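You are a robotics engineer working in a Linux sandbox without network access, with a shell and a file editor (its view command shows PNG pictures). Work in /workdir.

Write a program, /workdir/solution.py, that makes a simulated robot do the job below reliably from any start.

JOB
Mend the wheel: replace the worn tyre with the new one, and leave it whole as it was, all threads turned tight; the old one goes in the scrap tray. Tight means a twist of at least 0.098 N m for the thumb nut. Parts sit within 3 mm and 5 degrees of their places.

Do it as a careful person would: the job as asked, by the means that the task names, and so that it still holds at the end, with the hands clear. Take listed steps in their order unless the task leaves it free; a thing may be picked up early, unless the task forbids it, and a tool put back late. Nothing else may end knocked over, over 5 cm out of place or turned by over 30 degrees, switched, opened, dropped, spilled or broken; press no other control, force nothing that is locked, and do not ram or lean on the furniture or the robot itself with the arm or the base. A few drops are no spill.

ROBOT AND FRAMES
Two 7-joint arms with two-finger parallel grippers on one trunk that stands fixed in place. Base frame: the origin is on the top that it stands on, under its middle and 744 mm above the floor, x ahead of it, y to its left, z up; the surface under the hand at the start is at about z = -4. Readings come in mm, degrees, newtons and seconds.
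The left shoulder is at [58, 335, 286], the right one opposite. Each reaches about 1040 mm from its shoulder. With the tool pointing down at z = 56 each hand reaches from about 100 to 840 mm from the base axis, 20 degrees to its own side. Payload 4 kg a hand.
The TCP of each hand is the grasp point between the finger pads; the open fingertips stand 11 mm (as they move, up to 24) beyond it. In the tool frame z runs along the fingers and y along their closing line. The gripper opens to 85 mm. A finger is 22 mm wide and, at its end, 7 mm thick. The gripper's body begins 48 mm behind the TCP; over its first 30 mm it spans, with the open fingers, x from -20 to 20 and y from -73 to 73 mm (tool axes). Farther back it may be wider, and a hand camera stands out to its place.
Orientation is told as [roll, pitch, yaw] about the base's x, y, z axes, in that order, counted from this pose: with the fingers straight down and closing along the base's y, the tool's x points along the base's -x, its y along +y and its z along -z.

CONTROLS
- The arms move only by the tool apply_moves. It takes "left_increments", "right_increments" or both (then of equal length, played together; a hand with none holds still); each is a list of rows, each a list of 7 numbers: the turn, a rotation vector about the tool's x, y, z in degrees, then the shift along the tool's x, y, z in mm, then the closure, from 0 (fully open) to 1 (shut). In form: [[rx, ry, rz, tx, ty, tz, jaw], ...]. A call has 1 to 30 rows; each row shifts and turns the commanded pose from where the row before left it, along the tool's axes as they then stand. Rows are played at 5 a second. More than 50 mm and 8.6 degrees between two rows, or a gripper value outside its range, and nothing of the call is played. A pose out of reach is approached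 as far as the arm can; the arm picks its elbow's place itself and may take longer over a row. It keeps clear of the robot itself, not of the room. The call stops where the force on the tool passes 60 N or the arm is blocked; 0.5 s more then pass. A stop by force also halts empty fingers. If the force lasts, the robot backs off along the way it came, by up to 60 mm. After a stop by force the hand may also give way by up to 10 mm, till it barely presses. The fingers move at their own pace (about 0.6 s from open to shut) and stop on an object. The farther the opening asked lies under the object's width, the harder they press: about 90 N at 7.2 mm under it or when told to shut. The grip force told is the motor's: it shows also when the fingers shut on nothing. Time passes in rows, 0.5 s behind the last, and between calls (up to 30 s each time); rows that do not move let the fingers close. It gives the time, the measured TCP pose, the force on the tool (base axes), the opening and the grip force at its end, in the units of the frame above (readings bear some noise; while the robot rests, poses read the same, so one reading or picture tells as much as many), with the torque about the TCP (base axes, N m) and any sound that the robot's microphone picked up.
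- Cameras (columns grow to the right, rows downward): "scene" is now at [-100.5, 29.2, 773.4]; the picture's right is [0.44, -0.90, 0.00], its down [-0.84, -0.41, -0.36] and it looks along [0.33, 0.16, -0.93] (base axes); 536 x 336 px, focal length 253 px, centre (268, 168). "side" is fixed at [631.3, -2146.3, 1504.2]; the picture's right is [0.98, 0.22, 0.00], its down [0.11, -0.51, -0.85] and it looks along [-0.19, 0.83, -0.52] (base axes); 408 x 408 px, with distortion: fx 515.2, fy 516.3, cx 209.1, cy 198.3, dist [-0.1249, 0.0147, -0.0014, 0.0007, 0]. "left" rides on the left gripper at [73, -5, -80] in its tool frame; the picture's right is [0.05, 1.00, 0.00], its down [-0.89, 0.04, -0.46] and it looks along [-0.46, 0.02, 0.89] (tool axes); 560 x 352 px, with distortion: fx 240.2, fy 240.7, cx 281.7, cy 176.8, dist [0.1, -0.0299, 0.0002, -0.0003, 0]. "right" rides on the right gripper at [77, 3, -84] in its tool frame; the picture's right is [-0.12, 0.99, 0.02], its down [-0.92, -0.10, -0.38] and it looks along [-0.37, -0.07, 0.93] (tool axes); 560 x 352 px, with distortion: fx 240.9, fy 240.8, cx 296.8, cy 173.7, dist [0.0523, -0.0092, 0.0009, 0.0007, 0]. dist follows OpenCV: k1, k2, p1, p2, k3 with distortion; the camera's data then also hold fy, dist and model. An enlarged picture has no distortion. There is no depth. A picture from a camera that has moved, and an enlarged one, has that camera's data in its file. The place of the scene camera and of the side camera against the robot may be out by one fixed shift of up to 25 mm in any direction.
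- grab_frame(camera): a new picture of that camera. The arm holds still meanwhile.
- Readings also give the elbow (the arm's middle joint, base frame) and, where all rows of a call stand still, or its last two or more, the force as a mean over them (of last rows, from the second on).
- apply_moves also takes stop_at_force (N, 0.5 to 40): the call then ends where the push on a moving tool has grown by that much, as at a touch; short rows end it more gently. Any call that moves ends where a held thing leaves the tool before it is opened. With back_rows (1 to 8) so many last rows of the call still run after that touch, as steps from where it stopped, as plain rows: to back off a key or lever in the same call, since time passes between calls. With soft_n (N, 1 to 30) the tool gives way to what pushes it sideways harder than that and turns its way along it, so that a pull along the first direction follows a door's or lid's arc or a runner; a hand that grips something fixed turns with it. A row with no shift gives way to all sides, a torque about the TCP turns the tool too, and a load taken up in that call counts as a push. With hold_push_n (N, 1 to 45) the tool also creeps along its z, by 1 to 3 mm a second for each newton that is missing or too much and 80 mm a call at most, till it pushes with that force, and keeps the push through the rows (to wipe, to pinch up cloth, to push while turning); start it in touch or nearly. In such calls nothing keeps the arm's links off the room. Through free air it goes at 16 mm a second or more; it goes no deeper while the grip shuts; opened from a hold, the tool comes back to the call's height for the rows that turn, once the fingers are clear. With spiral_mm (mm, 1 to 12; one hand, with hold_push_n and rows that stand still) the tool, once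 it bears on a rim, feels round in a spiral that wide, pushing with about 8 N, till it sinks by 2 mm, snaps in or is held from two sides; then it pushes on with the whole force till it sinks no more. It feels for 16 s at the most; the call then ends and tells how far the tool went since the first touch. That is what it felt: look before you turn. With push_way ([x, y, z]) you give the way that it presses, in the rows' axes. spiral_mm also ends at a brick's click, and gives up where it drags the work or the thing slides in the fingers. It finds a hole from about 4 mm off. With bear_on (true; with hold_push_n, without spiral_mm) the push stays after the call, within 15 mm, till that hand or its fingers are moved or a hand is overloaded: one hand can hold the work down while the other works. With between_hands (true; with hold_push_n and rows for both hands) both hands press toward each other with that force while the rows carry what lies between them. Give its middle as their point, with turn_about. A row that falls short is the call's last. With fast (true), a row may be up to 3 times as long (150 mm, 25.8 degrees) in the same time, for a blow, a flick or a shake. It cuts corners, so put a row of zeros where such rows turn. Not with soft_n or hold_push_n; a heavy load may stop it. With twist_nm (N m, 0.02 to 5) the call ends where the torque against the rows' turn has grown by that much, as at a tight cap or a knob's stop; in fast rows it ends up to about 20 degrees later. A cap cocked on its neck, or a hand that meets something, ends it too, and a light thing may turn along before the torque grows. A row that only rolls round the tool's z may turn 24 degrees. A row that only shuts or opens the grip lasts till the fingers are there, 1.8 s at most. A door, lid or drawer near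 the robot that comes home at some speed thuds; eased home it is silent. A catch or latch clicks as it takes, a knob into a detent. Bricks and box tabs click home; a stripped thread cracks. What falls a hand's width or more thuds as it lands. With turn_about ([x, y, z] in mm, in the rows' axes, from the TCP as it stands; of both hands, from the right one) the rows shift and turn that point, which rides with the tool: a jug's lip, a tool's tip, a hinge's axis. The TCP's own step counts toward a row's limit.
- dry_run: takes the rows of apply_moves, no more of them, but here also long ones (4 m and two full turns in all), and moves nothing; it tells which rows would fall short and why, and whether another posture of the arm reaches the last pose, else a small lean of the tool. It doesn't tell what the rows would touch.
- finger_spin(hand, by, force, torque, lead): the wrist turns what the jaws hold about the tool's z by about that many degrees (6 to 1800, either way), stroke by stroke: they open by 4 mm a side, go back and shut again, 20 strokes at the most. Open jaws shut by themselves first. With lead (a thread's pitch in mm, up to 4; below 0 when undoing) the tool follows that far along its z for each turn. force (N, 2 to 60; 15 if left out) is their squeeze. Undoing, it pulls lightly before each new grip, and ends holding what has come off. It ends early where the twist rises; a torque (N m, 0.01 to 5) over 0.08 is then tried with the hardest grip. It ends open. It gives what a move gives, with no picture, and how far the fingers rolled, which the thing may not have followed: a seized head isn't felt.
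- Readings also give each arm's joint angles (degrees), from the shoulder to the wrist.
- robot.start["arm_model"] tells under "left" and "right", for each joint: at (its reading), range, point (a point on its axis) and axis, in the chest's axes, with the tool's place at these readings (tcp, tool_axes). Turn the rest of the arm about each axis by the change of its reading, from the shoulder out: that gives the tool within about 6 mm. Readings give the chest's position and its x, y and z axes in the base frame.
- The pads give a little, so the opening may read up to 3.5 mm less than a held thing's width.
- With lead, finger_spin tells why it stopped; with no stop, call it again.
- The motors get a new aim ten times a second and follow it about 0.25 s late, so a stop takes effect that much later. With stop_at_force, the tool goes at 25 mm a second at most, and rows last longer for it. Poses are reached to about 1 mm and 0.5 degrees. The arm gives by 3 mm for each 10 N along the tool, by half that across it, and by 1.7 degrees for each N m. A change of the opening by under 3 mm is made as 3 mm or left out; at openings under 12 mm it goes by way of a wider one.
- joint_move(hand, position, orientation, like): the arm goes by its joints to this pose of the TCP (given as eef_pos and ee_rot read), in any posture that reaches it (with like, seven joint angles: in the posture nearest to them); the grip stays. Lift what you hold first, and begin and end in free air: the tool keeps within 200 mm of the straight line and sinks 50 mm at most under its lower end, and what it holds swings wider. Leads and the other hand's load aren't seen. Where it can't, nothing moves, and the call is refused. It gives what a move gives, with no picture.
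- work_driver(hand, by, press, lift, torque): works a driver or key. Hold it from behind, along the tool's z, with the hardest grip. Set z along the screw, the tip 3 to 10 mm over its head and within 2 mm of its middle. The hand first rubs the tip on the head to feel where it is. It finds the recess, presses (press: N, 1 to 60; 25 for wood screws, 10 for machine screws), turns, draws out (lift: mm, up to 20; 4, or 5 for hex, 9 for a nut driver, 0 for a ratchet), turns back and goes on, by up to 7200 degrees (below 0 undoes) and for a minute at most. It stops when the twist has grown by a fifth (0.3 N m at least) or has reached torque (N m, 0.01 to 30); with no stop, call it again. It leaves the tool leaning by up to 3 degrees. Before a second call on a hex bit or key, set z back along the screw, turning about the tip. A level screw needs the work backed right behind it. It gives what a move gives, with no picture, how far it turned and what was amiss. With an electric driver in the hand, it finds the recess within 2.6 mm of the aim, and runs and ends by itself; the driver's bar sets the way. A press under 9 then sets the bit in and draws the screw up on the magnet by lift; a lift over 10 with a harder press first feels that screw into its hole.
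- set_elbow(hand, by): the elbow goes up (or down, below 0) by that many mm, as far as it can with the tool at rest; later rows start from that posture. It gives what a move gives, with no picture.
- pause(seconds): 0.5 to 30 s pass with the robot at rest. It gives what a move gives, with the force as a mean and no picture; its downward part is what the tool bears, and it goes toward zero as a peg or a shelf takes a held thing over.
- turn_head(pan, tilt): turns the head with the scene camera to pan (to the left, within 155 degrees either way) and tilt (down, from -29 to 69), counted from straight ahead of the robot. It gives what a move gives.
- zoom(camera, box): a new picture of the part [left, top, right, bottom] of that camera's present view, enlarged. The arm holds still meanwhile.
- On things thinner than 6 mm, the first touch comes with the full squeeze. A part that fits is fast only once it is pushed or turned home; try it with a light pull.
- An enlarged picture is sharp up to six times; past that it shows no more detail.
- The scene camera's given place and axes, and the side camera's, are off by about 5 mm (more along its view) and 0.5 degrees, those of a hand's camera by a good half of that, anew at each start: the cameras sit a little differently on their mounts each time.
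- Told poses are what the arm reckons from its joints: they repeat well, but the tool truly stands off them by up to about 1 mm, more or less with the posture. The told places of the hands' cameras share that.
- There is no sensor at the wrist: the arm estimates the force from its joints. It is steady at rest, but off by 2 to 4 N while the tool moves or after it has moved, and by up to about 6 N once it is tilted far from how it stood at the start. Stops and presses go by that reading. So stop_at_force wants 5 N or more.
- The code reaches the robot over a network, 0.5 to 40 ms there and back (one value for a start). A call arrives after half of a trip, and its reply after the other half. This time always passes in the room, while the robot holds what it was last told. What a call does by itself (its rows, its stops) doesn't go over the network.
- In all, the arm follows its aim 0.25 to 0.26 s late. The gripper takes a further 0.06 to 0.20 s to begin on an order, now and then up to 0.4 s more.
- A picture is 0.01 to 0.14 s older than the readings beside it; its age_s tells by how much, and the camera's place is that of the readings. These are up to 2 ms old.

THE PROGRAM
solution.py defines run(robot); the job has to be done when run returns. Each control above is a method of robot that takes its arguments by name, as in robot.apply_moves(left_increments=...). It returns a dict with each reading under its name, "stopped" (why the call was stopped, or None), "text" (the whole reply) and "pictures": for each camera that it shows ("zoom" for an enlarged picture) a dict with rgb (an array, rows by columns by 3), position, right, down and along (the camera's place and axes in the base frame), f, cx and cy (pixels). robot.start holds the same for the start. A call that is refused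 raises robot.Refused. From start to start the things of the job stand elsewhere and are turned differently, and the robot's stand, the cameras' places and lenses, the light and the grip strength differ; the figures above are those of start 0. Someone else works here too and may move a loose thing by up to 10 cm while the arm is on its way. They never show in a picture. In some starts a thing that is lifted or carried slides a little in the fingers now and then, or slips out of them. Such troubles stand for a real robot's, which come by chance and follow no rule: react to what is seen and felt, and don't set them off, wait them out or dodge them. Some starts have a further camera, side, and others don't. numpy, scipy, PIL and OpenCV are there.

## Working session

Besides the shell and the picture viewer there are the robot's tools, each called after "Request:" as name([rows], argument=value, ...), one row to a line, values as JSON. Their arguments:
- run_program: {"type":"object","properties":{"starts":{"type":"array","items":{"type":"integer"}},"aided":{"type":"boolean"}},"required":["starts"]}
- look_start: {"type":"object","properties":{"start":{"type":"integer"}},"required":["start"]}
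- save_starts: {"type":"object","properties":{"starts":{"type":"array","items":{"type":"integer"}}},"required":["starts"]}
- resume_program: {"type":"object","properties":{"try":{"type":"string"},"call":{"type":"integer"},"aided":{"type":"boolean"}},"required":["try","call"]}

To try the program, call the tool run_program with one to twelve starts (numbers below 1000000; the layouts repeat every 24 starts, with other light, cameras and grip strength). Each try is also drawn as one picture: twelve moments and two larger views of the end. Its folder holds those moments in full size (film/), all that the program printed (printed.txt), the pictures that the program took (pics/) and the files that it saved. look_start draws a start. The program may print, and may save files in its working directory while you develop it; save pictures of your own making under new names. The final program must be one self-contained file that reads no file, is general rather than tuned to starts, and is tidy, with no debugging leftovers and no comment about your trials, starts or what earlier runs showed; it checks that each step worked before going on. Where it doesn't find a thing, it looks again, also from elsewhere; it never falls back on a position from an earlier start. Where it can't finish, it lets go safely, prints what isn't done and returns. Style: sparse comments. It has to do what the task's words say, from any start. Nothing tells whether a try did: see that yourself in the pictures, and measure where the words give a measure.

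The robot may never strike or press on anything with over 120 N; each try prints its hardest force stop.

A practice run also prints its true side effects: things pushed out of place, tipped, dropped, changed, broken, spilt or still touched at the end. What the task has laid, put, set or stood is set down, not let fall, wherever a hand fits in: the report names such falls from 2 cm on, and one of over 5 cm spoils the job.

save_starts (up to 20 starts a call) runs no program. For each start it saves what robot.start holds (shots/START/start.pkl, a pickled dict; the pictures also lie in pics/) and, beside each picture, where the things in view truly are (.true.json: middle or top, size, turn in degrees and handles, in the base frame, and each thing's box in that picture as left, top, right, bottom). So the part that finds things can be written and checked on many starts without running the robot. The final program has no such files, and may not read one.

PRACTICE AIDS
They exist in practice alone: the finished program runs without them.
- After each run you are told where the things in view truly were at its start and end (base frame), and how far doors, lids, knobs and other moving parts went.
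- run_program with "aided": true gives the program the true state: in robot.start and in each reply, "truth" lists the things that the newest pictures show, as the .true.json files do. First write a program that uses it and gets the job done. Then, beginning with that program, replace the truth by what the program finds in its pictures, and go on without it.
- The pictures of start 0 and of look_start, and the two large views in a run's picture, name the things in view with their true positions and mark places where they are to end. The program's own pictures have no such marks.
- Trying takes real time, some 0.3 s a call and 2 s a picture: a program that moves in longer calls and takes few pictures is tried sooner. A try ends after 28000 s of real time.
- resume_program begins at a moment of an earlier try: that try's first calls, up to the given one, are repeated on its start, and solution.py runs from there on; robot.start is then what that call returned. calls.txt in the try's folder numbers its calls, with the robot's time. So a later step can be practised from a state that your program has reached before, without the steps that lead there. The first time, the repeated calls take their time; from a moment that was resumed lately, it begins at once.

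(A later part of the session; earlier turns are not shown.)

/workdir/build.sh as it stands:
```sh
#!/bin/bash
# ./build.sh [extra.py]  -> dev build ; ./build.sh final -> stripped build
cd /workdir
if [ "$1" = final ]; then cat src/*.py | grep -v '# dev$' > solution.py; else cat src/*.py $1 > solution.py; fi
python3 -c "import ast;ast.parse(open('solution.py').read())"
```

```bash
cd /workdir && cat src/70_repair*
```

```text
# Per kind: width between the pads, fingertips over the foot, and the grip's distance from the middle.
GRIPS = {"cap": (20, 2.6, 0), "nut": (34, 1.8, 0), "spacer": (26, 1.2, 0), "rim": (35.6, 30, 0), "tyre": (26.6, 12.4, 62.5)}
# Where the parts come to rest on the axle before they are turned or pressed home.
RESTS = {**SEATS, "nut": THREAD_START, "cap": AXLE_TIP - 4}
PITCH, TIGHT, LOOSENING, CAP_PUSH, FIRMEST, PARTING = 1.25, 0.25, 1.2, 46.0, 200.0, 17.0


def grip_width(thing):
    return GRIPS[thing.kind][0] * thing.shape.scale


def gape(thing):
    return grip_width(thing) + (13 if thing.kind == "tyre" else 18)


def planned_grasp(thing, lean, side):
    """The pose of a level thing in the frame of the tool that holds it."""
    width, height, offset = np.array(GRIPS[thing.kind]) * thing.shape.scale
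    axes = pointing_down(0.0, lean)
    tcp = (height + 11 * abs(np.sin(np.radians(lean)))) * UP - axes @ [0, side * offset, fingertip(width)]
    return Pose(np.zeros(3)).within(tcp, axes)


def upright_lean(grasp):
    """The lean that holds a thing level, as far as the hand can lean."""
    x, _, z = grasp.axes[:, 2]
    return float(np.clip(round(np.degrees(np.arctan2(x, -z))), -25, 40))


class Repair(Scene):
    """The steps of the job."""

    def __init__(self, robot):
        super().__init__(robot)
        self.fitter = self.helper = self.nut_offset = None
        self.spoilt_spots = []
        self.chance = np.random.default_rng(0)

    def prepare(self):
        self.survey()
        self.helper, self.fitter = sorted(self.arms, key=lambda arm: length(SHOULDERS[arm.side] - self.hub))
        for arm in self.arms:
            self.unfold(arm)
        glimpses = []
        with suppress(Stuck):
            if self.visit(self.helper, self.on_axle(30), 150):
                glimpses.append(self.helper.look(self.on_axle(30) + 105 * heading(np.arange(0.0, 360, 30))))
        self.rest(self.helper)
        self.overviews.append(self.hand_view(self.helper))
        sightings = self.measure_wheel(self.fitter)
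        self.adjust(self.fitter, sightings, {})
        top = self.touch(self.on_axle(CAP_TOP))
        if abs(top - self.on_axle(CAP_TOP)[2]) > 16:
            raise Stuck("the axle cap is not where it was seen")
        self.adjust(self.fitter, sightings, {CAP_TOP: top})
        self.align_head()
        self.chart()
        for thing in (self.new, self.tray):
            if thing.pose is None:
                self.search(thing)
                self.chart()
        foot = self.touch(self.free_spot(self.cap, [(self.fitter, 0.0, planned_grasp(self.cap, 0, 1))]))
        log("bench touch", foot - self.bench.z)  # dev
        if abs(foot - self.bench.z) < 4:
            self.adjust(self.fitter, sightings, {CAP_TOP: top, BENCH: foot})
        for view in glimpses:
            wheel = fit(view, Shape("wheel", self.scale, self.dots), Pose(self.hub), freedoms(4, 4, 4))
            log("helper", wheel.at - self.hub, wheel.support)  # dev
            if wheel.support > 0.5:
                self.helper.mount_error[:3] = view.tool.T @ (self.hub - wheel.at)

    def stance(self, arm, thing, grasp, at, lean, like=None):
        """The best yaw in which to hold a thing at a place, and the room that it leaves."""
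        turns = np.arange(-180.0, 180, 7.5)
        yaws = (yaw_of(arm.aim_axes) if like is None else like) + turns
        axes = pointing_down(yaws, lean)
        ignore = [thing] + [other for other in self.loose() if other.body().distance(at + UP) < 0]
        space = self.space(arm, ignore, hand_balls(gape(thing), arm.mount.at), length((at - self.hub)[:2]) > 60, False)
        room = np.min([space.room(at + lift * UP - axes @ grasp.at, axes) for lift in (0, 45, 95)], 0)
        merit = np.minimum(room, 16) + 0.1 * np.minimum(room, 40) - 0.06 * abs(turns)
        if thing is self.rim:
            merit += 6 * (turns % 60 == 0) + 6 * (turns == 0)  # keeps its six dots where they were
        if self.tray in ignore:
            merit += 3 * abs(np.sin(2 * np.radians(yaws - yaw_of(self.tray.pose.axes))))
        best = np.argmax(merit - 100 * (room < 3))
        return yaws[best], room[best]

    def choose_hold(self, thing, places, arms):
        """An arm, lean and grasp that serve at all the places, or None; after misses it varies."""
        options, variety = [], 3 * max(len(thing.misses) - 1, 0)
        for arm in arms:
            for lean in (0.0, -12.0, -22.0):
                for side in (1, -1) if thing.kind == "tyre" else (1,):
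                    grasp = planned_grasp(thing, lean, side)
                    yaws, rooms = np.transpose([self.stance(arm, thing, grasp, at, lean) for at in places])
                    ease = min(rooms.min(), 20) - 0.01 * abs(yaws - yaw_of(arm.aim_axes)).sum()
                    if rooms.min() > 3:
                        options.append((ease + variety * self.chance.normal(), rooms.min(), (arm, lean, grasp)))
                _, room, hold = max(options, key=lambda option: option[0], default=(0, 0, None))
                if room > 12 and not variety:
                    return hold
        return hold

    def awkward_hold(self, thing):
        """An arm, lean, grasp and yaw for a thing that lies tilted or close to others."""
        width, height, offset = np.array(GRIPS[thing.kind]) * self.scale
        pose, yaws, options = thing.pose, np.arange(0.0, 360, 5), []
        middle, depth = pose.place((thing.shape.height + height) / 2 * UP), (thing.shape.height - height) / 2
        ground, solids, opening = self.ground(thing, middle, 150), self.solids(thing), gape(thing)
        tips = np.array([(x, sign * (opening / 2 + y), fingertip(width)) for x in (-11, 0, 11) for sign in (1, -1) for y in (-2, 8)])
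        for arm in self.arms:
            balls = hand_balls(opening, arm.mount.at)
            space = self.space(arm, self.things, balls, wheel=False, other=False)
            balls = balls[balls[:, 3] > 12]
            for lean in (0.0, -12.0, 12.0, -22.0, 22.0):
                axes = pointing_down(yaws, lean)
                x, skew, z = (pose.axes[:, 2] @ axes).T
                righting = np.degrees(np.arctan2(x, -z))
                for side in (1, -1) if offset else (1,):
                    tcp = middle - side * offset * (axes[..., 1] - skew[:, None] * pose.axes[:, 2]) + (depth - fingertip(width)) * axes[..., 2]
                    corners = tcp[:, None] + tips @ axes.transpose(0, 2, 1)
                    shallow = np.maximum((ground(corners) + 1.2 - corners[..., 2]).max(1), 0)
                    tcp[:, 2] += np.minimum(shallow, 1.5 * depth)
                    centres = tcp[:, None] + balls[:, :3] @ axes.transpose(0, 2, 1)
                    close = np.min([(solid.distance(centres) - balls[:, 3]).min(1) for solid in solids], 0)
                    room = np.min([space.room(tcp + lift * UP, axes) for lift in (0, 45, 95)], 0)
                    merit = (np.minimum(room, 12) - 100 * (room < 3) + 2 * np.minimum(close, 3) - 3 * shallow - 100 * abs(skew)
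                             - 0.3 * abs(righting - np.clip(righting, -25, 40)) - 0.1 * abs(lean) - 0.1 * np.minimum(abs(righting), 30)
                             + 2 * (arm is self.fitter) + max(len(thing.misses) - 1, 0) * self.chance.normal(size=len(yaws)))
                    k = np.argmax(merit)
                    options.append((merit[k], arm, lean, pose.within(tcp[k], axes[k]), yaws[k]))
        merit, *hold = max(options, key=lambda option: option[0])
        log("awkward", thing.name, merit, hold[0].side, hold[1], hold[2].at, hold[2].axes[:, 2], hold[3])  # dev
        if merit < -80:
            raise Missed(f"the {thing.name} lies out of reach")
        return hold

    def free_spot(self, thing, holds):
        """Bare bench near the wheel where each of the holds has room for the thing."""
        bench = self.bench
        wood, shown = bench.woods(bench.tint(self.face(self.hub)))
        taken = ndimage.binary_opening(shown & ~wood, iterations=2) | ~(bench.bare | wood) | (bench.margin(bench.cells) < 30)
        clear = ndimage.distance_transform_edt(~taken) * bench.STEP
        for body in [other.body(12) for other in self.loose([thing])] + self.wheel_bodies(8) + self.spoilt_spots + self.fixtures:
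            clear = np.minimum(clear, body.distance(bench.cells))
        cells, clear = bench.cells[::3, ::3].reshape(-1, 3), clear[::3, ::3].ravel() - thing.shape.radius
        cost = length(cells - self.hub) - 4 * np.minimum(clear, 35) - np.minimum(bench.margin(cells), 130)
        for k in np.argsort(np.where(clear > 8, cost, np.inf))[:min(np.sum(clear > 8), 500)]:
            if all(self.stance(arm, thing, grasp, cells[k], lean)[1] > 12 for arm, lean, grasp in holds):
                return cells[k]
        raise Stuck(f"there is no room on the bench for the {thing.name}")

    def examine(self, arm, thing, pose, freedom, margin=12):
        view = arm.look(surroundings(thing.shape, pose, margin))
        seen = sight(view, thing.shape, pose, freedom)
        keep("examine", view, thing, pose, seen)  # dev
        log("examine", thing.name, seen.at - pose.at, seen.support, off(thing, seen))  # dev
        return seen

    def check_grasp(self, arm, thing):
        """Sees how the thing sits in the fingers now."""
        view = arm.look(surroundings(thing.shape, arm.grasp.carried_by(arm.tcp, arm.axes), 14))
        pose = arm.grasp.carried_by(view.tcp, view.tool)
        lever = pose.at - view.tcp - (fingertip(arm.opening) - 6) * view.tool[:, 2]
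        twist, droop = 2.0 * (thing is self.rim), 7 if thing.kind == "tyre" else 4
        steady = sight(view, thing.shape, pose, freedoms(0.6, 0.6, 0, 0.2, 0.2, twist, view.tool), 400)
        shifted = sight(view, thing.shape, pose, freedoms(3, 1, 4, droop, 7, twist, view.tool, lever), 6000)
        seen = shifted if shifted.support > steady.support + 0.15 else steady
        log("grasp", thing.name, view.tool.T @ (steady.at - pose.at), steady.support, view.tool.T @ (shifted.at - pose.at), shifted.support, off(thing, seen))  # dev
        keep("grasp", view, thing, pose, seen)  # dev
        if seen.support > 0.45:
            arm.grasp = seen.within(view.tcp, view.tool)
            if thing.kind != "tyre":  # the fingers centre it
                arm.grasp.at[1] -= arm.grasp.place(GRIPS[thing.kind][1] * UP)[1]
        return seen.support > 0.45

    def probe(self, arm, z, force=9.0, step=3.0):
        """Goes down or up to a height, or until something really resists."""
        free = arm.force[2]
        for _ in range(5):
            before = arm.tcp[2]
            if arm.move(at_height(arm.aim, z), step=step, touch=force):
                break
            if abs(before - arm.tcp[2]) < 0.8 or abs(arm.force[2] - free) > force - 2:
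                break

    def locate(self, thing):
        """Finds a loose thing from close by."""
        for searched in (False, True):
            if searched:
                self.search(thing)
            for arm in sorted(self.arms, key=lambda arm: arm in self.resting):
                if self.visit(arm, thing.pose.at, 150 if thing.shape.radius > 60 else 120):
                    if self.make_out(thing, arm, thing.pose.at, 170):
                        return
                    break
        raise Missed(f"the {thing.name} could not be made out")

    def pick(self, thing, arm, lean, grasp, yaw=None):
        """Closes the fingers on a thing and lifts it clear."""
        if yaw is None:
            yaw, _ = self.stance(arm, thing, grasp, thing.pose.at, lean, thing.last_yaw)
        axes = pointing_down(yaw, lean)
        clear = thing.shape.height - GRIPS[thing.kind][1] * self.scale + (20 if thing.fallen else 10)
        if thing.mounted:
            clear = max(clear, self.on_axle(AXLE_TIP - GRIPS[thing.kind][1] + 10)[2] - thing.pose.at[2])
        arm.jaws(gape(thing))
        self.travel(arm, thing.pose.at + clear * UP - axes @ grasp.at, yaw, lean)
        slack = 1.0 if thing.mounted else 3.0
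        seen = self.examine(arm, thing, thing.pose, freedoms(slack, slack, 0.3, thing.fallen, thing.fallen, 3 * (thing is self.rim)))
        if seen.support > 0.5:
            thing.pose = Pose(at_height(seen.at, thing.pose.at[2]), seen.axes)
        elif not thing.mounted:
            raise Missed(f"the {thing.name} is no longer where it was")
        tcp = thing.pose.at - axes @ grasp.at
        arm.move(at_height(tcp, arm.aim[2]))
        self.probe(arm, tcp[2], 10, 5)
        if arm.tcp[2] > tcp[2] + 3:
            arm.move(tcp + clear * UP)
            thing.last_yaw = yaw + 60
            raise Missed(f"the fingers met something beside the {thing.name}")
        arm.settle(tcp, axes, 0.6)
        if not arm.clasp(grip_width(thing), thing.grip):
            arm.release(gape(thing))
            arm.rise(clear)
            raise Missed(f"the fingers did not close on the {thing.name}")
        arm.load, arm.grasp = thing.shape, thing.pose.within(arm.tcp, arm.axes)
        arm.grasp.at[1] = grasp.at[1]
        if thing.mounted:
            self.draw_off(arm, thing)
        else:
            self.probe(arm, arm.aim[2] + 25, 20, 12)

    def draw_off(self, arm, thing):
        """Lifts a held part along the axle until it is free of it; a further try grips and pulls harder."""
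        top = arm.aim[2] + self.on_axle(AXLE_TIP + 9)[2] - arm.grasp.carried_by(arm.aim, arm.aim_axes).at[2]
        grip, thing.grip, thing.mounted = thing.grip, FIRMEST, False
        if thing.kind == "tyre" and not self.part_from_hub(arm):
            thing.last_yaw = yaw_of(arm.axes) + 100
        elif thing is self.cap or grip == FIRMEST and thing is not self.nut:
            arm.move(at_height(arm.aim, top + 8), step=2)
        else:
            self.probe(arm, top, 18, 5)
        if arm.tcp[2] < top - 4:
            thing.mounted = True
            self.let_go(arm, thing, top + 10)
            raise Missed(f"the {thing.name} does not come off")
        thing.grip = grip

    def hub_is_down(self, arm):
        """Looks through a lifted tyre for the bench, which an inner rim stuck in it would hide."""
        foot = self.on_axle(HUB_TOP)
        view, raised = arm.look(foot + 45 * BALL), grid(foot + (PARTING - 1) * UP, 45, 1.0)
        brim = raised + (view.eye - raised) * 15 / (view.eye[2] - raised[..., 2:])
        inside = np.maximum(length((raised - foot)[..., :2]), length((brim - foot)[..., :2])) < 44.5 * self.scale
        warmth = colours(view, raised)[0][inside & view.shows(view.project(raised)), 1]
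        log("hub gap", len(warmth), np.ptp(np.percentile(warmth, (30, 98))) / self.bench.warmth)  # dev
        return len(warmth) < 200 or np.ptp(np.percentile(warmth, (30, 98))) > 0.4 * self.bench.warmth

    def holding_pose(self, holder, lifter):
        """A pose (TCP, yaw, lean) in which shut fingers reach the hub past the tyre and the hand that lifts it."""
        swings, yaws, leans = map(np.ravel, np.meshgrid(np.arange(0.0, 360, 15), np.arange(0.0, 360, 10), np.linspace(-28, 28, 9)))
< truncated lines 265-412 >
...  seen = self.examine(arm, thing, thing.pose, freedoms(3, 3, 2, 2, 2))
        thing.fallen = seen.support < 0.4 or seen.tilt() > 4.5 or length(seen.at - floor) > 30
        if thing.fallen:
            raise Missed("the worn tyre does not lie flat in the tray")

    def thread_on(self, arm, thing, rest):
        """Lowers a held part onto the axle, feeling for the way in; tells whether it got to where it rests."""
        axes = self.level_axes(arm)
        tcp = rest - axes @ arm.grasp.at
        entry = tcp[2] + self.on_axle(HUB_TOP if thing.kind == "tyre" else AXLE_TIP)[2] - rest[2]
        inside = max(entry - 5.5, tcp[2] + 0.5)
        arm.move(at_height(tcp, arm.aim[2]), axes)
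        arm.settle(at_height(tcp, entry + 5), axes)
        self.probe(arm, entry - 7, step=1.5)
        if inside < arm.tcp[2] < entry + 6:
            log("spiral", thing.name, arm.tcp[2] - entry)  # dev
            arm.play([[0, 0, 0, 0, 0, 0, 1 - arm.width / 85]] * 5, hold_push_n=9, spiral_mm=4)
            arm.check_load()
        if arm.tcp[2] < entry - 2.2:
            self.probe(arm, tcp[2] - 4, 11, 3.5)
            if thing is self.cap:
                arm.move(arm.aim - 7 * UP, step=1.5, touch=25)
        if arm.tcp[2] < inside and thing.kind != "tyre":  # where the axle has led the hand corrects its camera
            arm.mount_error[0] -= 0.7 * at_height(arm.tcp - tcp, 0) @ axes[:, 0]
        log("mount", thing.name, arm.tcp - tcp)  # dev
        return arm.tcp[2] < min(tcp[2] + 4, inside)

    def mount(self, arm, thing):
        rest = self.on_axle(RESTS[thing.kind])
        like = yaw_of(arm.aim_axes) - yaw_of(arm.aim_axes @ arm.grasp.axes) if thing.kind not in ("tyre", "nut") else None
        self.carry(arm, thing, rest, self.on_axle(AXLE_TIP + 14)[2] - rest[2], like)
        above = arm.aim[2]
        for _ in range(3):
            if not self.check_grasp(arm, thing) or arm.grasp.carried_by(arm.aim, self.level_axes(arm)).tilt() > 6:
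                raise Missed(f"the {thing.name} sits badly in the fingers")
            if self.thread_on(arm, thing, rest):
                break
            arm.move(at_height(arm.aim, above), step=6)
        else:
            raise Missed(f"the {thing.name} does not go onto the axle")
        thing.pose = Pose(rest, turn(yaw_of(arm.axes @ arm.grasp.axes) * UP))
        thing.last_yaw = yaw_of(arm.axes)
        self.let_go(arm, thing, self.on_axle(CAP_TOP + 12)[2] + fingertip(30))
        if not self.seated(arm, thing, thing.pose):
            raise Missed(f"the {thing.name} is not in its seat")

    def seated(self, arm, thing, seat):
        seen = self.examine(arm, thing, seat, freedoms(1, 1, 2, 1, 1, 6 * (thing is self.rim)))
        thing.mounted = seen.support > 0.45 and length(seen.at - seat.at) < (6 if thing is self.cap else 3.5)
        if thing.mounted:
            thing.pose, thing.fallen = Pose(seat.at, turn(yaw_of(seen.axes) * UP)), False
        return thing.mounted

    def on_wheel(self, thing):
        """Looks whether a part last known at the wheel sits on the axle."""
        if length((thing.pose.at - self.hub)[:2]) > 45:
            return False
        seats = [Pose(self.on_axle(height), turn(yaw_of(thing.pose.axes) * UP)) for height in {RESTS[thing.kind], SEATS[thing.kind]}]
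        self.visit(self.fitter, seats[0].at, self.on_axle(135)[2] - seats[0].at[2])
        return any(self.seated(self.fitter, thing, seat) for seat in seats)

    def shift(self, thing, put):
        """Takes a thing from wherever it is and puts it: on the axle, in the tray or aside."""
        thing.misses, trouble = [], f"the {thing.name} can't be got to lie right"
        for _ in range(12):
            try:
                if self.shift_once(thing, put):
                    return
            except Missed as error:
                trouble = str(error)
                log("TROUBLE", error)  # dev
                thing.misses.append(thing.pose.at)
                self.free_hands(thing)
        raise Stuck(trouble)

    def shift_once(self, thing, put):
        """Tells whether the thing got there, rather than to a handier place on the way."""
        if all(arm.load is None for arm in self.arms):
            if put == self.scrap and thing.misses:
                self.locate(self.tray)
            if not thing.mounted and self.on_wheel(thing) and put == self.mount:
                return True
            if not thing.mounted:
                self.locate(thing)
            goals = {self.mount: [self.on_axle(SEATS[thing.kind])], self.scrap: [self.tray.pose.at]}.get(put, [])
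            if not self.take(thing, goals):
                return False
        put(next(arm for arm in self.arms if arm.load is not None), thing)
        return True

    def take(self, thing, goals):
        """Takes a thing in a grasp that serves at the goals, or else first lays it where that can be done."""
        if thing is self.nut and thing.mounted:
            self.unscrew()
            return True
        able = [self.fitter, self.helper][:2 if thing.kind == "tyre" else 1]
        if thing is self.cap and thing.mounted and len(thing.misses) % 2:
            able = [self.helper, self.fitter]  # the nearer arm pulls harder
        direct = not thing.fallen and self.choose_hold(thing, [thing.pose.at] + goals, able)
        hold = direct or not thing.fallen and self.choose_hold(thing, [thing.pose.at], self.arms) or self.awkward_hold(thing)
        log("hold", thing.name, hold[0].side, hold[1], hold[2].at, bool(direct))  # dev
        next_hold = direct or not goals or self.choose_hold(thing, goals, able)
        if not next_hold:
            raise Stuck(f"the place for the {thing.name} is out of reach")
        self.pick(thing, *hold)
        if direct or not goals:
            return True
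        self.lay_aside(hold[0], thing, next_hold)
        return False

    def free_hands(self, thing):
        """After a mishap: lays the thing down if it is still held, and notes where it fell if not."""
        for arm in self.arms:
            if arm.load is not None:
                with suppress(Missed):
                    self.lay_aside(arm, thing)
            if arm.lost_at is not None:
                thing.pose, thing.fallen, arm.lost_at = Pose(at_height(arm.lost_at, self.bench.z), thing.pose.axes), True, None
                arm.jaws(gape(thing))
                arm.move(at_height(arm.aim, max(arm.aim[2], self.on_axle(CAP_TOP + 36)[2])))

    def turning_arc(self):
        """The middle and the width of the widest range of yaws that the fitter has over the axle."""
        yaws = np.arange(0.0, 360, 5)
        space = self.space(self.fitter, balls=hand_balls(52, self.fitter.mount.at), wheel=False, other=False)
        blocked = yaws[space.room(self.on_axle(92), pointing_down(yaws)) < 10]
        slack = abs(wrap(yaws[:, None] - blocked)).min(1, initial=180)
        return yaws[slack.argmax()], float(np.clip(2 * slack.max() - 20, 30, 90))

    def spin_nut(self, way, torque):
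        """Turns the nut (way 1 does it up) until it is tight or at the thread's end; tells what was felt."""
        arm, grasp = self.fitter, planned_grasp(self.nut, 0, 1)
        middle, stroke = self.turning_arc()
        axes = pointing_down(middle + way * stroke / 2)
        height = self.nut_height()
        arm.move(arm.aim, axes)
        self.probe(arm, (self.on_axle(height) - axes @ grasp.at)[2], 10, 5)
        turns = 9 if way > 0 else max(THREAD_START - height, 0.5) * self.scale / PITCH + 2.2
        for _ in range(int(turns * 360 / stroke) + 1):
            tcp = self.on_axle(np.clip(height, SEATS["nut"], THREAD_START)) - axes @ grasp.at
            arm.settle(tcp, axes, 1.0)
            arm.call("finger_spin", by=way * stroke, lead=way * PITCH, torque=torque)
            arm.width = arm.opening - 6 * (arm.squeeze > 8)
            height -= arm.reply["fingers rolled"] / 360 * PITCH / self.scale
            if arm.stopped:
                break
        return arm.stopped or ""

    def nut_height(self):
        """How high on the axle the nut is seen, counted from where it was first seen in its seat."""
        arm, shape, yaw = self.fitter, self.nut.shape, self.turning_arc()[0]
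        arm.jaws(grip_width(self.nut) + 12)
        self.travel(arm, self.on_axle(AXLE_TIP + 12) + fingertip(40) * UP, yaw)
        view = arm.look(surroundings(shape, Pose(self.on_axle(67)), 14))
        seen = max((sight(view, shape, Pose(self.on_axle(height)), freedoms(0.5, 0.5, 1), 100)
                    for height in np.arange(SEATS["nut"], THREAD_START + 3, 2.0)), key=lambda pose: pose.support)
        keep("height", view, self.nut, self.nut.pose, seen)  # dev
        if seen.support < 0.4:
            self.nut.mounted = False
            raise Missed("the thumb nut is not on the axle")
        ray = seen.at - view.eye
        height = (view.eye[2] + ray[2] * ((self.hub - view.eye)[:2] @ ray[:2]) / (ray[:2] @ ray[:2]) - self.hub[2]) / self.scale
        if self.nut_offset is None:
            self.nut_offset = np.clip(height - SEATS["nut"] - 0.4, -2.5, 3)
        self.nut.pose = Pose(self.on_axle(height - self.nut_offset))
        log("nut height", height - self.nut_offset, seen.support, off(self.nut), self.nut_offset)  # dev
        return height - self.nut_offset

    def clear_axle(self):
        self.fitter.release(grip_width(self.nut) + 12)
        self.fitter.move(at_height(self.fitter.aim, self.on_axle(AXLE_TIP + 12)[2] + fingertip(40)), step=12)

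    def unscrew(self):
        """Undoes the nut and lifts it off the axle."""
        arm = self.fitter
        self.spin_nut(-1, LOOSENING)
        if not arm.clasp(grip_width(self.nut), self.nut.grip):
            self.clear_axle()
            raise Missed("the fingers did not close on the thumb nut")
        arm.load, arm.grasp = self.nut.shape, planned_grasp(self.nut, 0, 1)
        self.draw_off(arm, self.nut)

    def snug_nut(self):
        """Turns the nut slowly up to its stop, as the strokes leave it a little short; tells whether the twist rose."""
        arm = self.fitter
        tcp = self.on_axle(SEATS["nut"]) - arm.aim_axes @ planned_grasp(self.nut, 0, 1).at
        self.probe(arm, tcp[2], 10, 5)
        arm.settle(tcp)
        y0 = yaw_of(arm.axes)  # dev
        if arm.clasp(grip_width(self.nut), self.nut.grip):
            arm.play([[0, 0, 0.3, 0, 0, 0, 1 - arm.width / 85]] * 60, twist_nm=TIGHT)
        tight = "torque grew" in (arm.stopped or "")
        log("snug", tight, wrap(y0 - yaw_of(arm.axes)), _truth.get("thumb nut", {}).get("yaw"), arm.squeeze)  # dev
        self.clear_axle()
        return tight

    def tighten_nut(self):
        for _ in range(5):
            if not self.nut.mounted:
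                self.shift(self.nut, self.mount)
            with suppress(Missed):
                felt = self.spin_nut(1, TIGHT)
                self.clear_axle()
                if "torque asked for" not in felt:
                    continue
                if self.nut_height() > SEATS["nut"] + 3:
                    self.shift(self.nut, self.lay_aside)
                elif self.snug_nut():
                    return
        raise Stuck("the thumb nut does not come tight")

    def touch(self, point, force=9):
        """Presses down on a place with shut fingers and tells the height that was felt."""
        arm = self.fitter
        arm.jaws(0)
        top = point + fingertip(0) * UP
        yaw, _ = self.stance(arm, self.cap, planned_grasp(self.cap, 0, 1), point, 0)
        self.travel(arm, top + 20 * UP, yaw)
        arm.settle(top + 18 * UP)
        free = arm.force[2]
        self.probe(arm, top[2] - 18, 8, 1.2)
        for _ in range(6):
            missing = force - (arm.force[2] - free)
            if missing < 4:
                break
            arm.move(arm.aim - min(0.28 * missing, 7) * UP, step=1.2)
        if force > 15:
            arm.move(at_height(arm.aim, arm.tcp[2] - 2.5), step=3)
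        height = arm.tcp[2] - fingertip(0)
        arm.move(at_height(arm.aim, arm.tcp[2] + 16))
        return height

    def press_cap(self):
        for push in (CAP_PUSH, CAP_PUSH + 7, CAP_PUSH + 7):
            proud = self.touch(self.on_axle(CAP_TOP), push) - self.on_axle(CAP_TOP)[2]
            log("cap proud", proud, self.fitter.sound)  # dev
            if abs(proud) < (2.2 if self.fitter.sound.endswith("snap") else 1.0):
                return
            if not self.on_wheel(self.cap):
                self.shift(self.cap, self.mount)
        raise Stuck("the axle cap does not go home")

    def withdraw(self):
        """Puts down whatever is held and takes both hands clear."""
        for arm in self.arms:
            for thing in self.things:
                if arm.load is thing.shape:
                    with suppress(Stuck):
                        self.lay_aside(arm, thing)
                if arm.load is thing.shape:
                    with suppress(Stuck):
                        above = arm.aim[2]
                        self.probe(arm, self.bench.z + 15)
                        self.let_go(arm, thing, above)
            if self.wall is not None and arm not in self.resting:
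                with suppress(Stuck):
                    self.rest(arm)

    def steps(self):
        return [
            ("find the wheel, the new tyre and the tray", self.prepare),
            ("pull off the axle cap", lambda: self.shift(self.cap, self.lay_aside)),
            ("undo the thumb nut", lambda: self.shift(self.nut, self.lay_aside)),
            ("take off the spacer", lambda: self.shift(self.spacer, self.lay_aside)),
            ("take off the outer rim", lambda: self.shift(self.rim, self.lay_aside)),
            ("put the worn tyre in the scrap tray", lambda: self.shift(self.worn, self.scrap)),
            ("fit the new tyre", lambda: self.shift(self.new, self.mount)),
            ("refit the outer rim", lambda: self.shift(self.rim, self.mount)),
            ("refit the spacer", lambda: self.shift(self.spacer, self.mount)),
            ("refit the thumb nut", lambda: self.shift(self.nut, self.mount)),
            ("tighten the thumb nut", self.tighten_nut),
            ("refit the axle cap", lambda: self.shift(self.cap, self.mount)),
            ("press the axle cap home", self.press_cap),
        ]


def run(robot):
    robot = Spy(robot)  # dev
    repair = Repair(robot)
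    steps = repair.steps()
    if "RESUME" in globals(): repair, steps = load_state(robot)  # dev
    try:
        while steps:
            log("STEP", steps[0][0], "call", _calls[0], "real", round(time.time() - _t0))  # dev
            save_state(repair, 13 - len(steps))  # dev
            steps[0][1]()
            steps.pop(0)
        print("The wheel is mended and the worn tyre is in the scrap tray.")
    except (Stuck, robot.Refused) as trouble:
        print(f"Stopped: {trouble}. Not done: {'; '.join(name for name, _ in steps)}.")
    repair.withdraw()
```

```bash
cd /workdir && ./build.sh && sed -n 262,415p src/70_repair.py
```

```text
    def holding_pose(self, holder, lifter):
        """A pose (TCP, yaw, lean) in which shut fingers reach the hub past the tyre and the hand that lifts it."""
        swings, yaws, leans = map(np.ravel, np.meshgrid(np.arange(0.0, 360, 15), np.arange(0.0, 360, 10), np.linspace(-28, 28, 9)))
        axes, balls = pointing_down(yaws, leans), hand_balls(0, holder.mount.at)
        tcp = self.on_axle(HUB_TOP) + 24 * heading(swings) + 11 * abs(axes[:, 2, :1]) * UP - fingertip(0) * axes[..., 2]
        space = self.space(holder, balls=balls, wheel=False, other=False)
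        space.limb_bodies += lifter.bodies()
        space.bodies += lifter.limbs() + [Drum(self.hub, 0, self.on_axle(AXLE_TIP)[2]),
                                          Drum(self.hub, 75 * self.scale, self.on_axle(31)[2], 57 * self.scale)]
        for *centre, radius in hand_balls(lifter.opening, lifter.mount.at):
            centre = lifter.tcp + lifter.axes @ centre
            space.bodies.append(Capsule(centre, centre + PARTING * UP, radius))
        room = np.min([space.room(tcp - back * axes[..., 2], axes) for back in (0, 25, 50, 75)]
                      + [self.space(holder, balls=balls).room(tcp - 100 * axes[..., 2], axes)], 0)
        best = np.argmax(room)
        log("holding pose", room[best], tcp[best], yaws[best], leans[best])  # dev
        if room[best] < 5:
            raise Missed("the other hand can't reach the inner rim")
        return tcp[best], yaws[best], leans[best]

    def part_from_hub(self, arm):
        """Lifts a tyre off the inner rim, which the other hand holds down if it comes along; tells whether they parted."""
        seat = arm.aim[2]
        self.probe(arm, seat + PARTING, 18, 5)
        if self.hub_is_down(arm):
            return True
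        self.probe(arm, seat)
        holder = self.helper if arm is self.fitter else self.fitter
        try:
            tcp, yaw, lean = self.holding_pose(holder, arm)
            way = pointing_down(yaw, lean)[:, 2]
            holder.jaws(0)
            self.resting.discard(holder)
            self.drive(holder, tcp - 100 * way, yaw, lean)
        except Missed:
            self.rest(holder)
            return False
        try:
            if holder.move(tcp - 8 * way, step=8, touch=12):
                self.probe(holder, tcp[2] - 12, 12, 1.5)
                self.probe(arm, seat + PARTING, 30, 2)
        finally:
            holder.move(tcp - 8 * way if holder.tcp[2] < tcp[2] + 8 else holder.aim, step=4)
            holder.move(tcp - 100 * way, step=12)
            self.rest(holder)
        if self.hub_is_down(arm):
            return True
        self.probe(arm, seat)
        return False

    def carry(self, arm, thing, at, over, like=None):
        """Brings a held thing over a place."""
        lean = upright_lean(arm.grasp)
        yaw, room = self.stance(arm, thing, arm.grasp, at, lean, like)
        if room < 0:
            raise Missed(f"the {thing.name} can't be brought to its place in this grasp")
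        self.travel(arm, at + over * UP - pointing_down(yaw, lean) @ arm.grasp.at, yaw, lean)

    def level_axes(self, arm):
        """Tool axes that hold the load level, as far as there is room for that."""
        tilt = np.degrees(np.cross(arm.aim_axes @ arm.grasp.axes[:, 2], UP))
        space = self.space(arm, self.things, wheel=False)
        if np.radians(length(tilt)) * arm.load.radius > 0.9 and abs(arm.lean()) < 30:
            for most in (20, 10, 5):
                axes = turn(tilt * min(1, most / length(tilt))) @ arm.aim_axes
                if space.room(arm.aim, axes) > 0:
                    return axes
        return arm.aim_axes

    def set_down(self, arm, thing, at):
        """Lowers a held thing until it stands, and lets go; tells whether it got down."""
        seen = self.check_grasp(arm, thing)
        axes, above = self.level_axes(arm), arm.aim[2]
        held = arm.grasp.carried_by(np.zeros(3), axes)
        tcp = at_height(at - held.at, at[2] - held.place(thing.shape.hull())[:, 2].min())
        sure = seen and held.tilt() < 6
        slack = 5 if sure else 16
        arm.move(at_height(tcp, max(above, tcp[2] + slack)), axes)
        self.probe(arm, tcp[2] + slack, step=5)
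        self.probe(arm, tcp[2] - slack, 7, 1.2)
        log("set down", thing.name, arm.tcp - tcp, sure)  # dev
        if arm.tcp[2] > tcp[2] + slack - 0.5:
            arm.move(at_height(arm.aim, above))
            return False
        standing = arm.grasp.carried_by(arm.tcp, arm.axes)
        thing.pose = Pose(at_height(standing.at, at[2]), turn(yaw_of(standing.axes) * UP))
        thing.last_yaw, thing.fallen = yaw_of(arm.axes), not sure
        self.let_go(arm, thing, arm.tcp[2] + 30)
        return True

    def let_go(self, arm, thing, z):
        arm.move(at_height(arm.aim, arm.tcp[2]))
        arm.release(grip_width(thing) + 10)
        if thing.kind == "tyre":
            self.shed(arm, thing)
        arm.move(at_height(arm.aim, z), step=12)

    def shed(self, arm, tyre):
        """Sees that a tyre stays down as the open fingers rise, and rubs it off if it clings."""
        low, axes = arm.aim, arm.aim_axes
        for roll in (4, -8, 8):
            arm.move(low + 16 * UP, step=8)
            seen = self.examine(arm, tyre, tyre.pose, freedoms(3, 3, 1, 1, 1))
            if seen.support > 0.5 and seen.tilt() < 4 and seen.at[2] < tyre.pose.at[2] + 2:
                return
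            self.probe(arm, low[2] - 6, 15, 2)
            arm.move(arm.aim, axes @ turn([roll, 0, 0]), touch=20)
            arm.move(arm.aim, axes)

    def lay_aside(self, arm, thing, next_hold=None):
        """Sets a held thing on the bench where it can be taken again; small parts leave room for the rim."""
        next_hold = next_hold or (self.fitter, 0.0, planned_grasp(thing, 0, 1))
        for _ in range(4):
            kept = []
            if self.rim.mounted and self.worn.mounted:
                spot = self.free_spot(self.rim, [(self.fitter, 0.0, planned_grasp(self.rim, 0, 1))])
                kept = [Drum(spot, self.rim.shape.radius + 12, 40)]
            self.spoilt_spots += kept
            spot = self.free_spot(thing, [(arm, upright_lean(arm.grasp), arm.grasp), next_hold])
            self.spoilt_spots = [body for body in self.spoilt_spots if body not in kept]
            self.carry(arm, thing, spot, 28)
            if self.set_down(arm, thing, spot):
                return
            self.spoilt_spots.append(Drum(spot, 10, 40))
        raise Stuck(f"the {thing.name} could not be set down")

    def follow_tray(self, arm):
        """Looks where the tray is now; tells whether it is still under the hand."""
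        tray, aimed, view = self.tray, self.tray.pose.at, self.hand_view(arm)
        if not self.spot(tray, [view], aimed, 150):
            seen = fit(view, tray.shape, tray.pose, freedoms(15, 15, 1, about_z=6))
            log("tray edges", seen.at - aimed, seen.support)  # dev
            if seen.support > 0.4:
                tray.pose = Pose(at_height(seen.at, aimed[2]), seen.axes)
            elif not self.spot(tray, [self.bench.tint(self.face(aimed))], aimed, 150):
                raise Missed("the scrap tray is no longer where it was")
        return length(tray.pose.at - aimed) < 25

    def scrap(self, arm, thing):
        for _ in range(4):
            self.carry(arm, thing, self.tray.pose.at, 85)
            if self.follow_tray(arm):
                break
        self.check_grasp(arm, thing)
        floor = self.tray.pose.at + TRAY_FLOOR * self.scale * UP
        self.carry(arm, thing, floor, 42)
        away = at_height(arm.aim_axes @ arm.grasp.at, 0)
        if not self.set_down(arm, thing, floor + 3 * away / length(away)):
            raise Missed("the worn tyre does not go down into the tray")
        arm.rise(45)
        seen = self.examine(arm, thing, thing.pose, freedoms(3, 3, 2, 2, 2))
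        thing.fallen = seen.support < 0.4 or seen.tilt() > 4.5 or length(seen.at - floor) > 30
        if thing.fallen:
            raise Missed("the worn tyre does not lie flat in the tray")
```

Request:
run_program(starts=[2028,2033,2026,2029,3000,3001], aided=true)

```text
start 2028: the program ran to its end; ended at 1037 s after 498 calls; force stops 0; side effects: none; picture: runs/044_start2028/film.png
truly, at the start (base frame, mm): new tyre middle [160.0, 81.0, 9.0], turned 68.0 degrees; outer rim middle [161.0, -167.0, 60.0], turned -93.0 degrees; reflector ring middle [161.0, -167.0, 65.0], turned -93.0 degrees; thumb nut middle [161.0, -167.0, 98.0], turned -93.0 degrees; axle cap middle [161.0, -167.0, 111.0], turned -93.0 degrees; worn tyre middle [161.0, -167.0, 43.0], turned -93.0 degrees; scrap tray top [179.0, -516.0, 0.0], turned -95.0 degrees; wheel leaflet middle [455.0, -118.0, 129.0], turned -94.0 degrees; oil can middle [538.0, -646.0, 87.0], turned -128.0 degrees; scrap tray middle [179.0, -516.0, 9.0], turned -95.0 degrees
truly, at the end (base frame, mm): new tyre middle [160.0, -167.0, 43.0], turned 67.0 degrees; outer rim middle [161.0, -167.0, 60.0], turned -97.0 degrees; reflector ring middle [161.0, -167.0, 65.0], turned -96.0 degrees; flanged bush middle [161.0, -167.0, 75.0], turned -97.0 degrees; axle spacer middle [161.0, -167.0, 87.0], turned -113.0 degrees; thumb nut middle [161.0, -167.0, 98.0], turned 150.0 degrees; axle cap middle [161.0, -167.0, 111.0], turned -93.0 degrees; worn tyre middle [179.0, -520.0, 13.0], turned -91.0 degrees; scrap tray top [179.0, -516.0, 0.0], turned -95.0 degrees; oil can middle [538.0, -646.0, 87.0], turned -128.0 degrees; scrap tray middle [179.0, -516.0, 9.0], turned -95.0 degrees
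The wheel is mended and the worn tyre is in the scrap tray.

start 2033: the program ran to its end; ended at 1114 s after 522 calls; force stops 0; side effects: none; picture: runs/044_start2033/film.png
truly, at the start (base frame, mm): new tyre middle [167.0, 109.0, 11.0], turned 79.0 degrees; outer rim middle [66.0, -181.0, 62.0], turned -95.0 degrees; reflector ring middle [66.0, -181.0, 68.0], turned -95.0 degrees; flanged bush middle [66.0, -181.0, 77.0], turned -95.0 degrees; thumb nut middle [66.0, -181.0, 100.0], turned 70.0 degrees; axle cap middle [66.0, -181.0, 113.0], turned -95.0 degrees; worn tyre middle [66.0, -181.0, 45.0], turned -95.0 degrees; oil can middle [432.0, -680.0, 94.0], turned -80.0 degrees; wheel leaflet middle [406.0, -225.0, 136.0], turned -87.0 degrees; scrap tray middle [108.0, -566.0, 11.0], turned -137.0 degrees
truly, at the end (base frame, mm): new tyre middle [65.0, -181.0, 45.0], turned 148.0 degrees; outer rim middle [65.0, -182.0, 62.0], turned -95.0 degrees; reflector ring middle [65.0, -182.0, 68.0], turned -95.0 degrees; flanged bush middle [65.0, -182.0, 77.0], turned -95.0 degrees; axle spacer middle [66.0, -182.0, 89.0], turned -94.0 degrees; thumb nut middle [66.0, -181.0, 100.0], turned 61.0 degrees; axle cap middle [66.0, -181.0, 113.0], turned -101.0 degrees; worn tyre middle [107.0, -566.0, 15.0], turned -157.0 degrees; scrap tray top [108.0, -566.0, 2.0], turned -137.0 degrees; oil can middle [432.0, -680.0, 94.0], turned -80.0 degrees; scrap tray middle [108.0, -566.0, 11.0], turned -137.0 degrees
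The wheel is mended and the worn tyre is in the scrap tray.

start 2026: the program ran to its end; ended at 1121 s after 521 calls; force stops 0; side effects: none; picture: runs/044_start2026/film.png
truly, at the start (base frame, mm): new tyre middle [180.0, 491.0, 6.0], turned 127.0 degrees; outer rim middle [83.0, 145.0, 55.0], turned -91.0 degrees; reflector ring middle [83.0, 145.0, 60.0], turned -91.0 degrees; flanged bush middle [83.0, 145.0, 70.0], turned -91.0 degrees; thumb nut middle [83.0, 145.0, 91.0], turned -91.0 degrees; axle cap middle [83.0, 145.0, 104.0], turned -91.0 degrees; worn tyre middle [83.0, 145.0, 38.0], turned -91.0 degrees; scrap tray top [9.0, -165.0, -3.0], turned -91.0 degrees; wheel leaflet middle [358.0, 72.0, 120.0], turned -96.0 degrees
truly, at the end (base frame, mm): new tyre middle [82.0, 145.0, 38.0], turned 3.0 degrees; outer rim middle [83.0, 145.0, 55.0], turned -91.0 degrees; reflector ring middle [83.0, 145.0, 60.0], turned -91.0 degrees; flanged bush middle [83.0, 145.0, 70.0], turned -91.0 degrees; thumb nut middle [83.0, 145.0, 91.0], turned -135.0 degrees; axle cap middle [83.0, 145.0, 104.0], turned -91.0 degrees; worn tyre middle [11.0, -167.0, 10.0], turned -82.0 degrees; scrap tray top [10.0, -164.0, -3.0], turned -92.0 degrees; oil can middle [484.0, -356.0, 82.0], turned -128.0 degrees
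The wheel is mended and the worn tyre is in the scrap tray.

start 2029: the program ran to its end; ended at 999 s after 488 calls; force stops 0; side effects: none; picture: runs/044_start2029/film.png
truly, at the start (base frame, mm): new tyre middle [149.0, 158.0, 12.0], turned 23.0 degrees; outer rim middle [171.0, -48.0, 60.0], turned -83.0 degrees; reflector ring middle [171.0, -48.0, 65.0], turned -83.0 degrees; flanged bush middle [171.0, -48.0, 75.0], turned -83.0 degrees; thumb nut middle [171.0, -48.0, 96.0], turned -83.0 degrees; axle cap middle [171.0, -48.0, 109.0], turned -83.0 degrees; worn tyre middle [171.0, -48.0, 44.0], turned -83.0 degrees; scrap tray top [269.0, -346.0, 3.0], turned -29.0 degrees; wheel leaflet middle [509.0, 59.0, 143.0], turned -80.0 degrees; oil can middle [577.0, -487.0, 98.0], turned -78.0 degrees
truly, at the end (base frame, mm): new tyre middle [170.0, -48.0, 44.0], turned 23.0 degrees; outer rim middle [171.0, -48.0, 60.0], turned -83.0 degrees; reflector ring middle [171.0, -48.0, 65.0], turned -83.0 degrees; flanged bush middle [171.0, -48.0, 75.0], turned -83.0 degrees; axle spacer middle [171.0, -48.0, 86.0], turned -84.0 degrees; thumb nut middle [171.0, -48.0, 96.0], turned 170.0 degrees; axle cap middle [171.0, -48.0, 109.0], turned -84.0 degrees; worn tyre middle [265.0, -348.0, 15.0], turned -84.0 degrees; scrap tray top [269.0, -346.0, 3.0], turned -29.0 degrees; oil can middle [577.0, -487.0, 98.0], turned -78.0 degrees; scrap tray middle [269.0, -346.0, 11.0], turned -29.0 degrees
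The wheel is mended and the worn tyre is in the scrap tray.

start 3000: the program ran to its end; ended at 1152 s after 529 calls; force stops 0; side effects: none; picture: runs/044_start3000/film.png
truly, at the start (base frame, mm): new tyre middle [65.0, 522.0, 9.0], turned -50.0 degrees; outer rim middle [121.0, 184.0, 57.0], turned -84.0 degrees; reflector ring middle [121.0, 184.0, 62.0], turned -84.0 degrees; thumb nut middle [121.0, 184.0, 93.0], turned 150.0 degrees; axle cap middle [121.0, 184.0, 105.0], turned -84.0 degrees; worn tyre middle [121.0, 184.0, 40.0], turned -84.0 degrees; scrap tray top [220.0, -165.0, 0.0], turned -101.0 degrees; wheel leaflet middle [360.0, 220.0, 125.0], turned -104.0 degrees; scrap tray middle [220.0, -165.0, 8.0], turned -101.0 degrees
truly, at the end (base frame, mm): inner rim middle [121.0, 184.0, 31.0], turned -86.0 degrees; new tyre middle [121.0, 185.0, 40.0], turned -175.0 degrees; outer rim middle [121.0, 184.0, 57.0], turned -88.0 degrees; reflector ring middle [121.0, 185.0, 62.0], turned -87.0 degrees; flanged bush middle [121.0, 184.0, 71.0], turned -88.0 degrees; axle spacer middle [121.0, 185.0, 82.0], turned -86.0 degrees; thumb nut middle [121.0, 184.0, 92.0], turned 14.0 degrees; axle cap middle [121.0, 184.0, 105.0], turned -85.0 degrees; worn tyre middle [213.0, -162.0, 12.0], turned -63.0 degrees; scrap tray top [220.0, -165.0, 0.0], turned -101.0 degrees; oil can middle [532.0, -323.0, 89.0], turned -86.0 degrees
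The wheel is mended and the worn tyre is in the scrap tray.

start 3001: the program ran to its end; ended at 717 s after 461 calls; force stops 0; side effects: wheel spacer was dropped, not set down; picture: runs/044_start3001/film.png
truly, at the start (base frame, mm): new tyre middle [-163.0, 364.0, 3.0], turned -96.0 degrees; outer rim middle [52.0, 152.0, 54.0], turned 134.0 degrees; reflector ring middle [52.0, 152.0, 59.0], turned 134.0 degrees; thumb nut middle [52.0, 152.0, 91.0], turned 134.0 degrees; axle cap middle [52.0, 152.0, 104.0], turned 134.0 degrees; worn tyre middle [52.0, 152.0, 36.0], turned 134.0 degrees; scrap tray top [345.0, -155.0, -6.0], turned -172.0 degrees; scrap tray middle [345.0, -155.0, 2.0], turned -172.0 degrees
truly, at the end (base frame, mm): new tyre middle [-163.0, 364.0, 3.0], turned -96.0 degrees; outer rim middle [52.0, 152.0, 54.0], turned 134.0 degrees; reflector ring middle [52.0, 152.0, 59.0], turned 134.0 degrees; flanged bush middle [52.0, 152.0, 69.0], turned 134.0 degrees; axle spacer middle [-54.0, 272.0, -6.0], turned -90.0 degrees; thumb nut middle [176.0, 201.0, -5.0], turned -51.0 degrees; axle cap middle [-41.0, 238.0, -3.0], turned -90.0 degrees; worn tyre middle [52.0, 152.0, 36.0], turned 134.0 degrees; scrap tray top [345.0, -155.0, -6.0], turned -172.0 degrees; wheel leaflet middle [-122.0, -120.0, 121.0], turned 131.0 degrees
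Stopped: the right arm found no way to its work. Not done: take off the spacer; take off the outer rim; put the worn tyre in the scrap tray; fit the new tyre; refit the outer rim; refit the spacer; refit the thumb nut; tighten the thumb nut; refit the axle cap; press the axle cap home.
```

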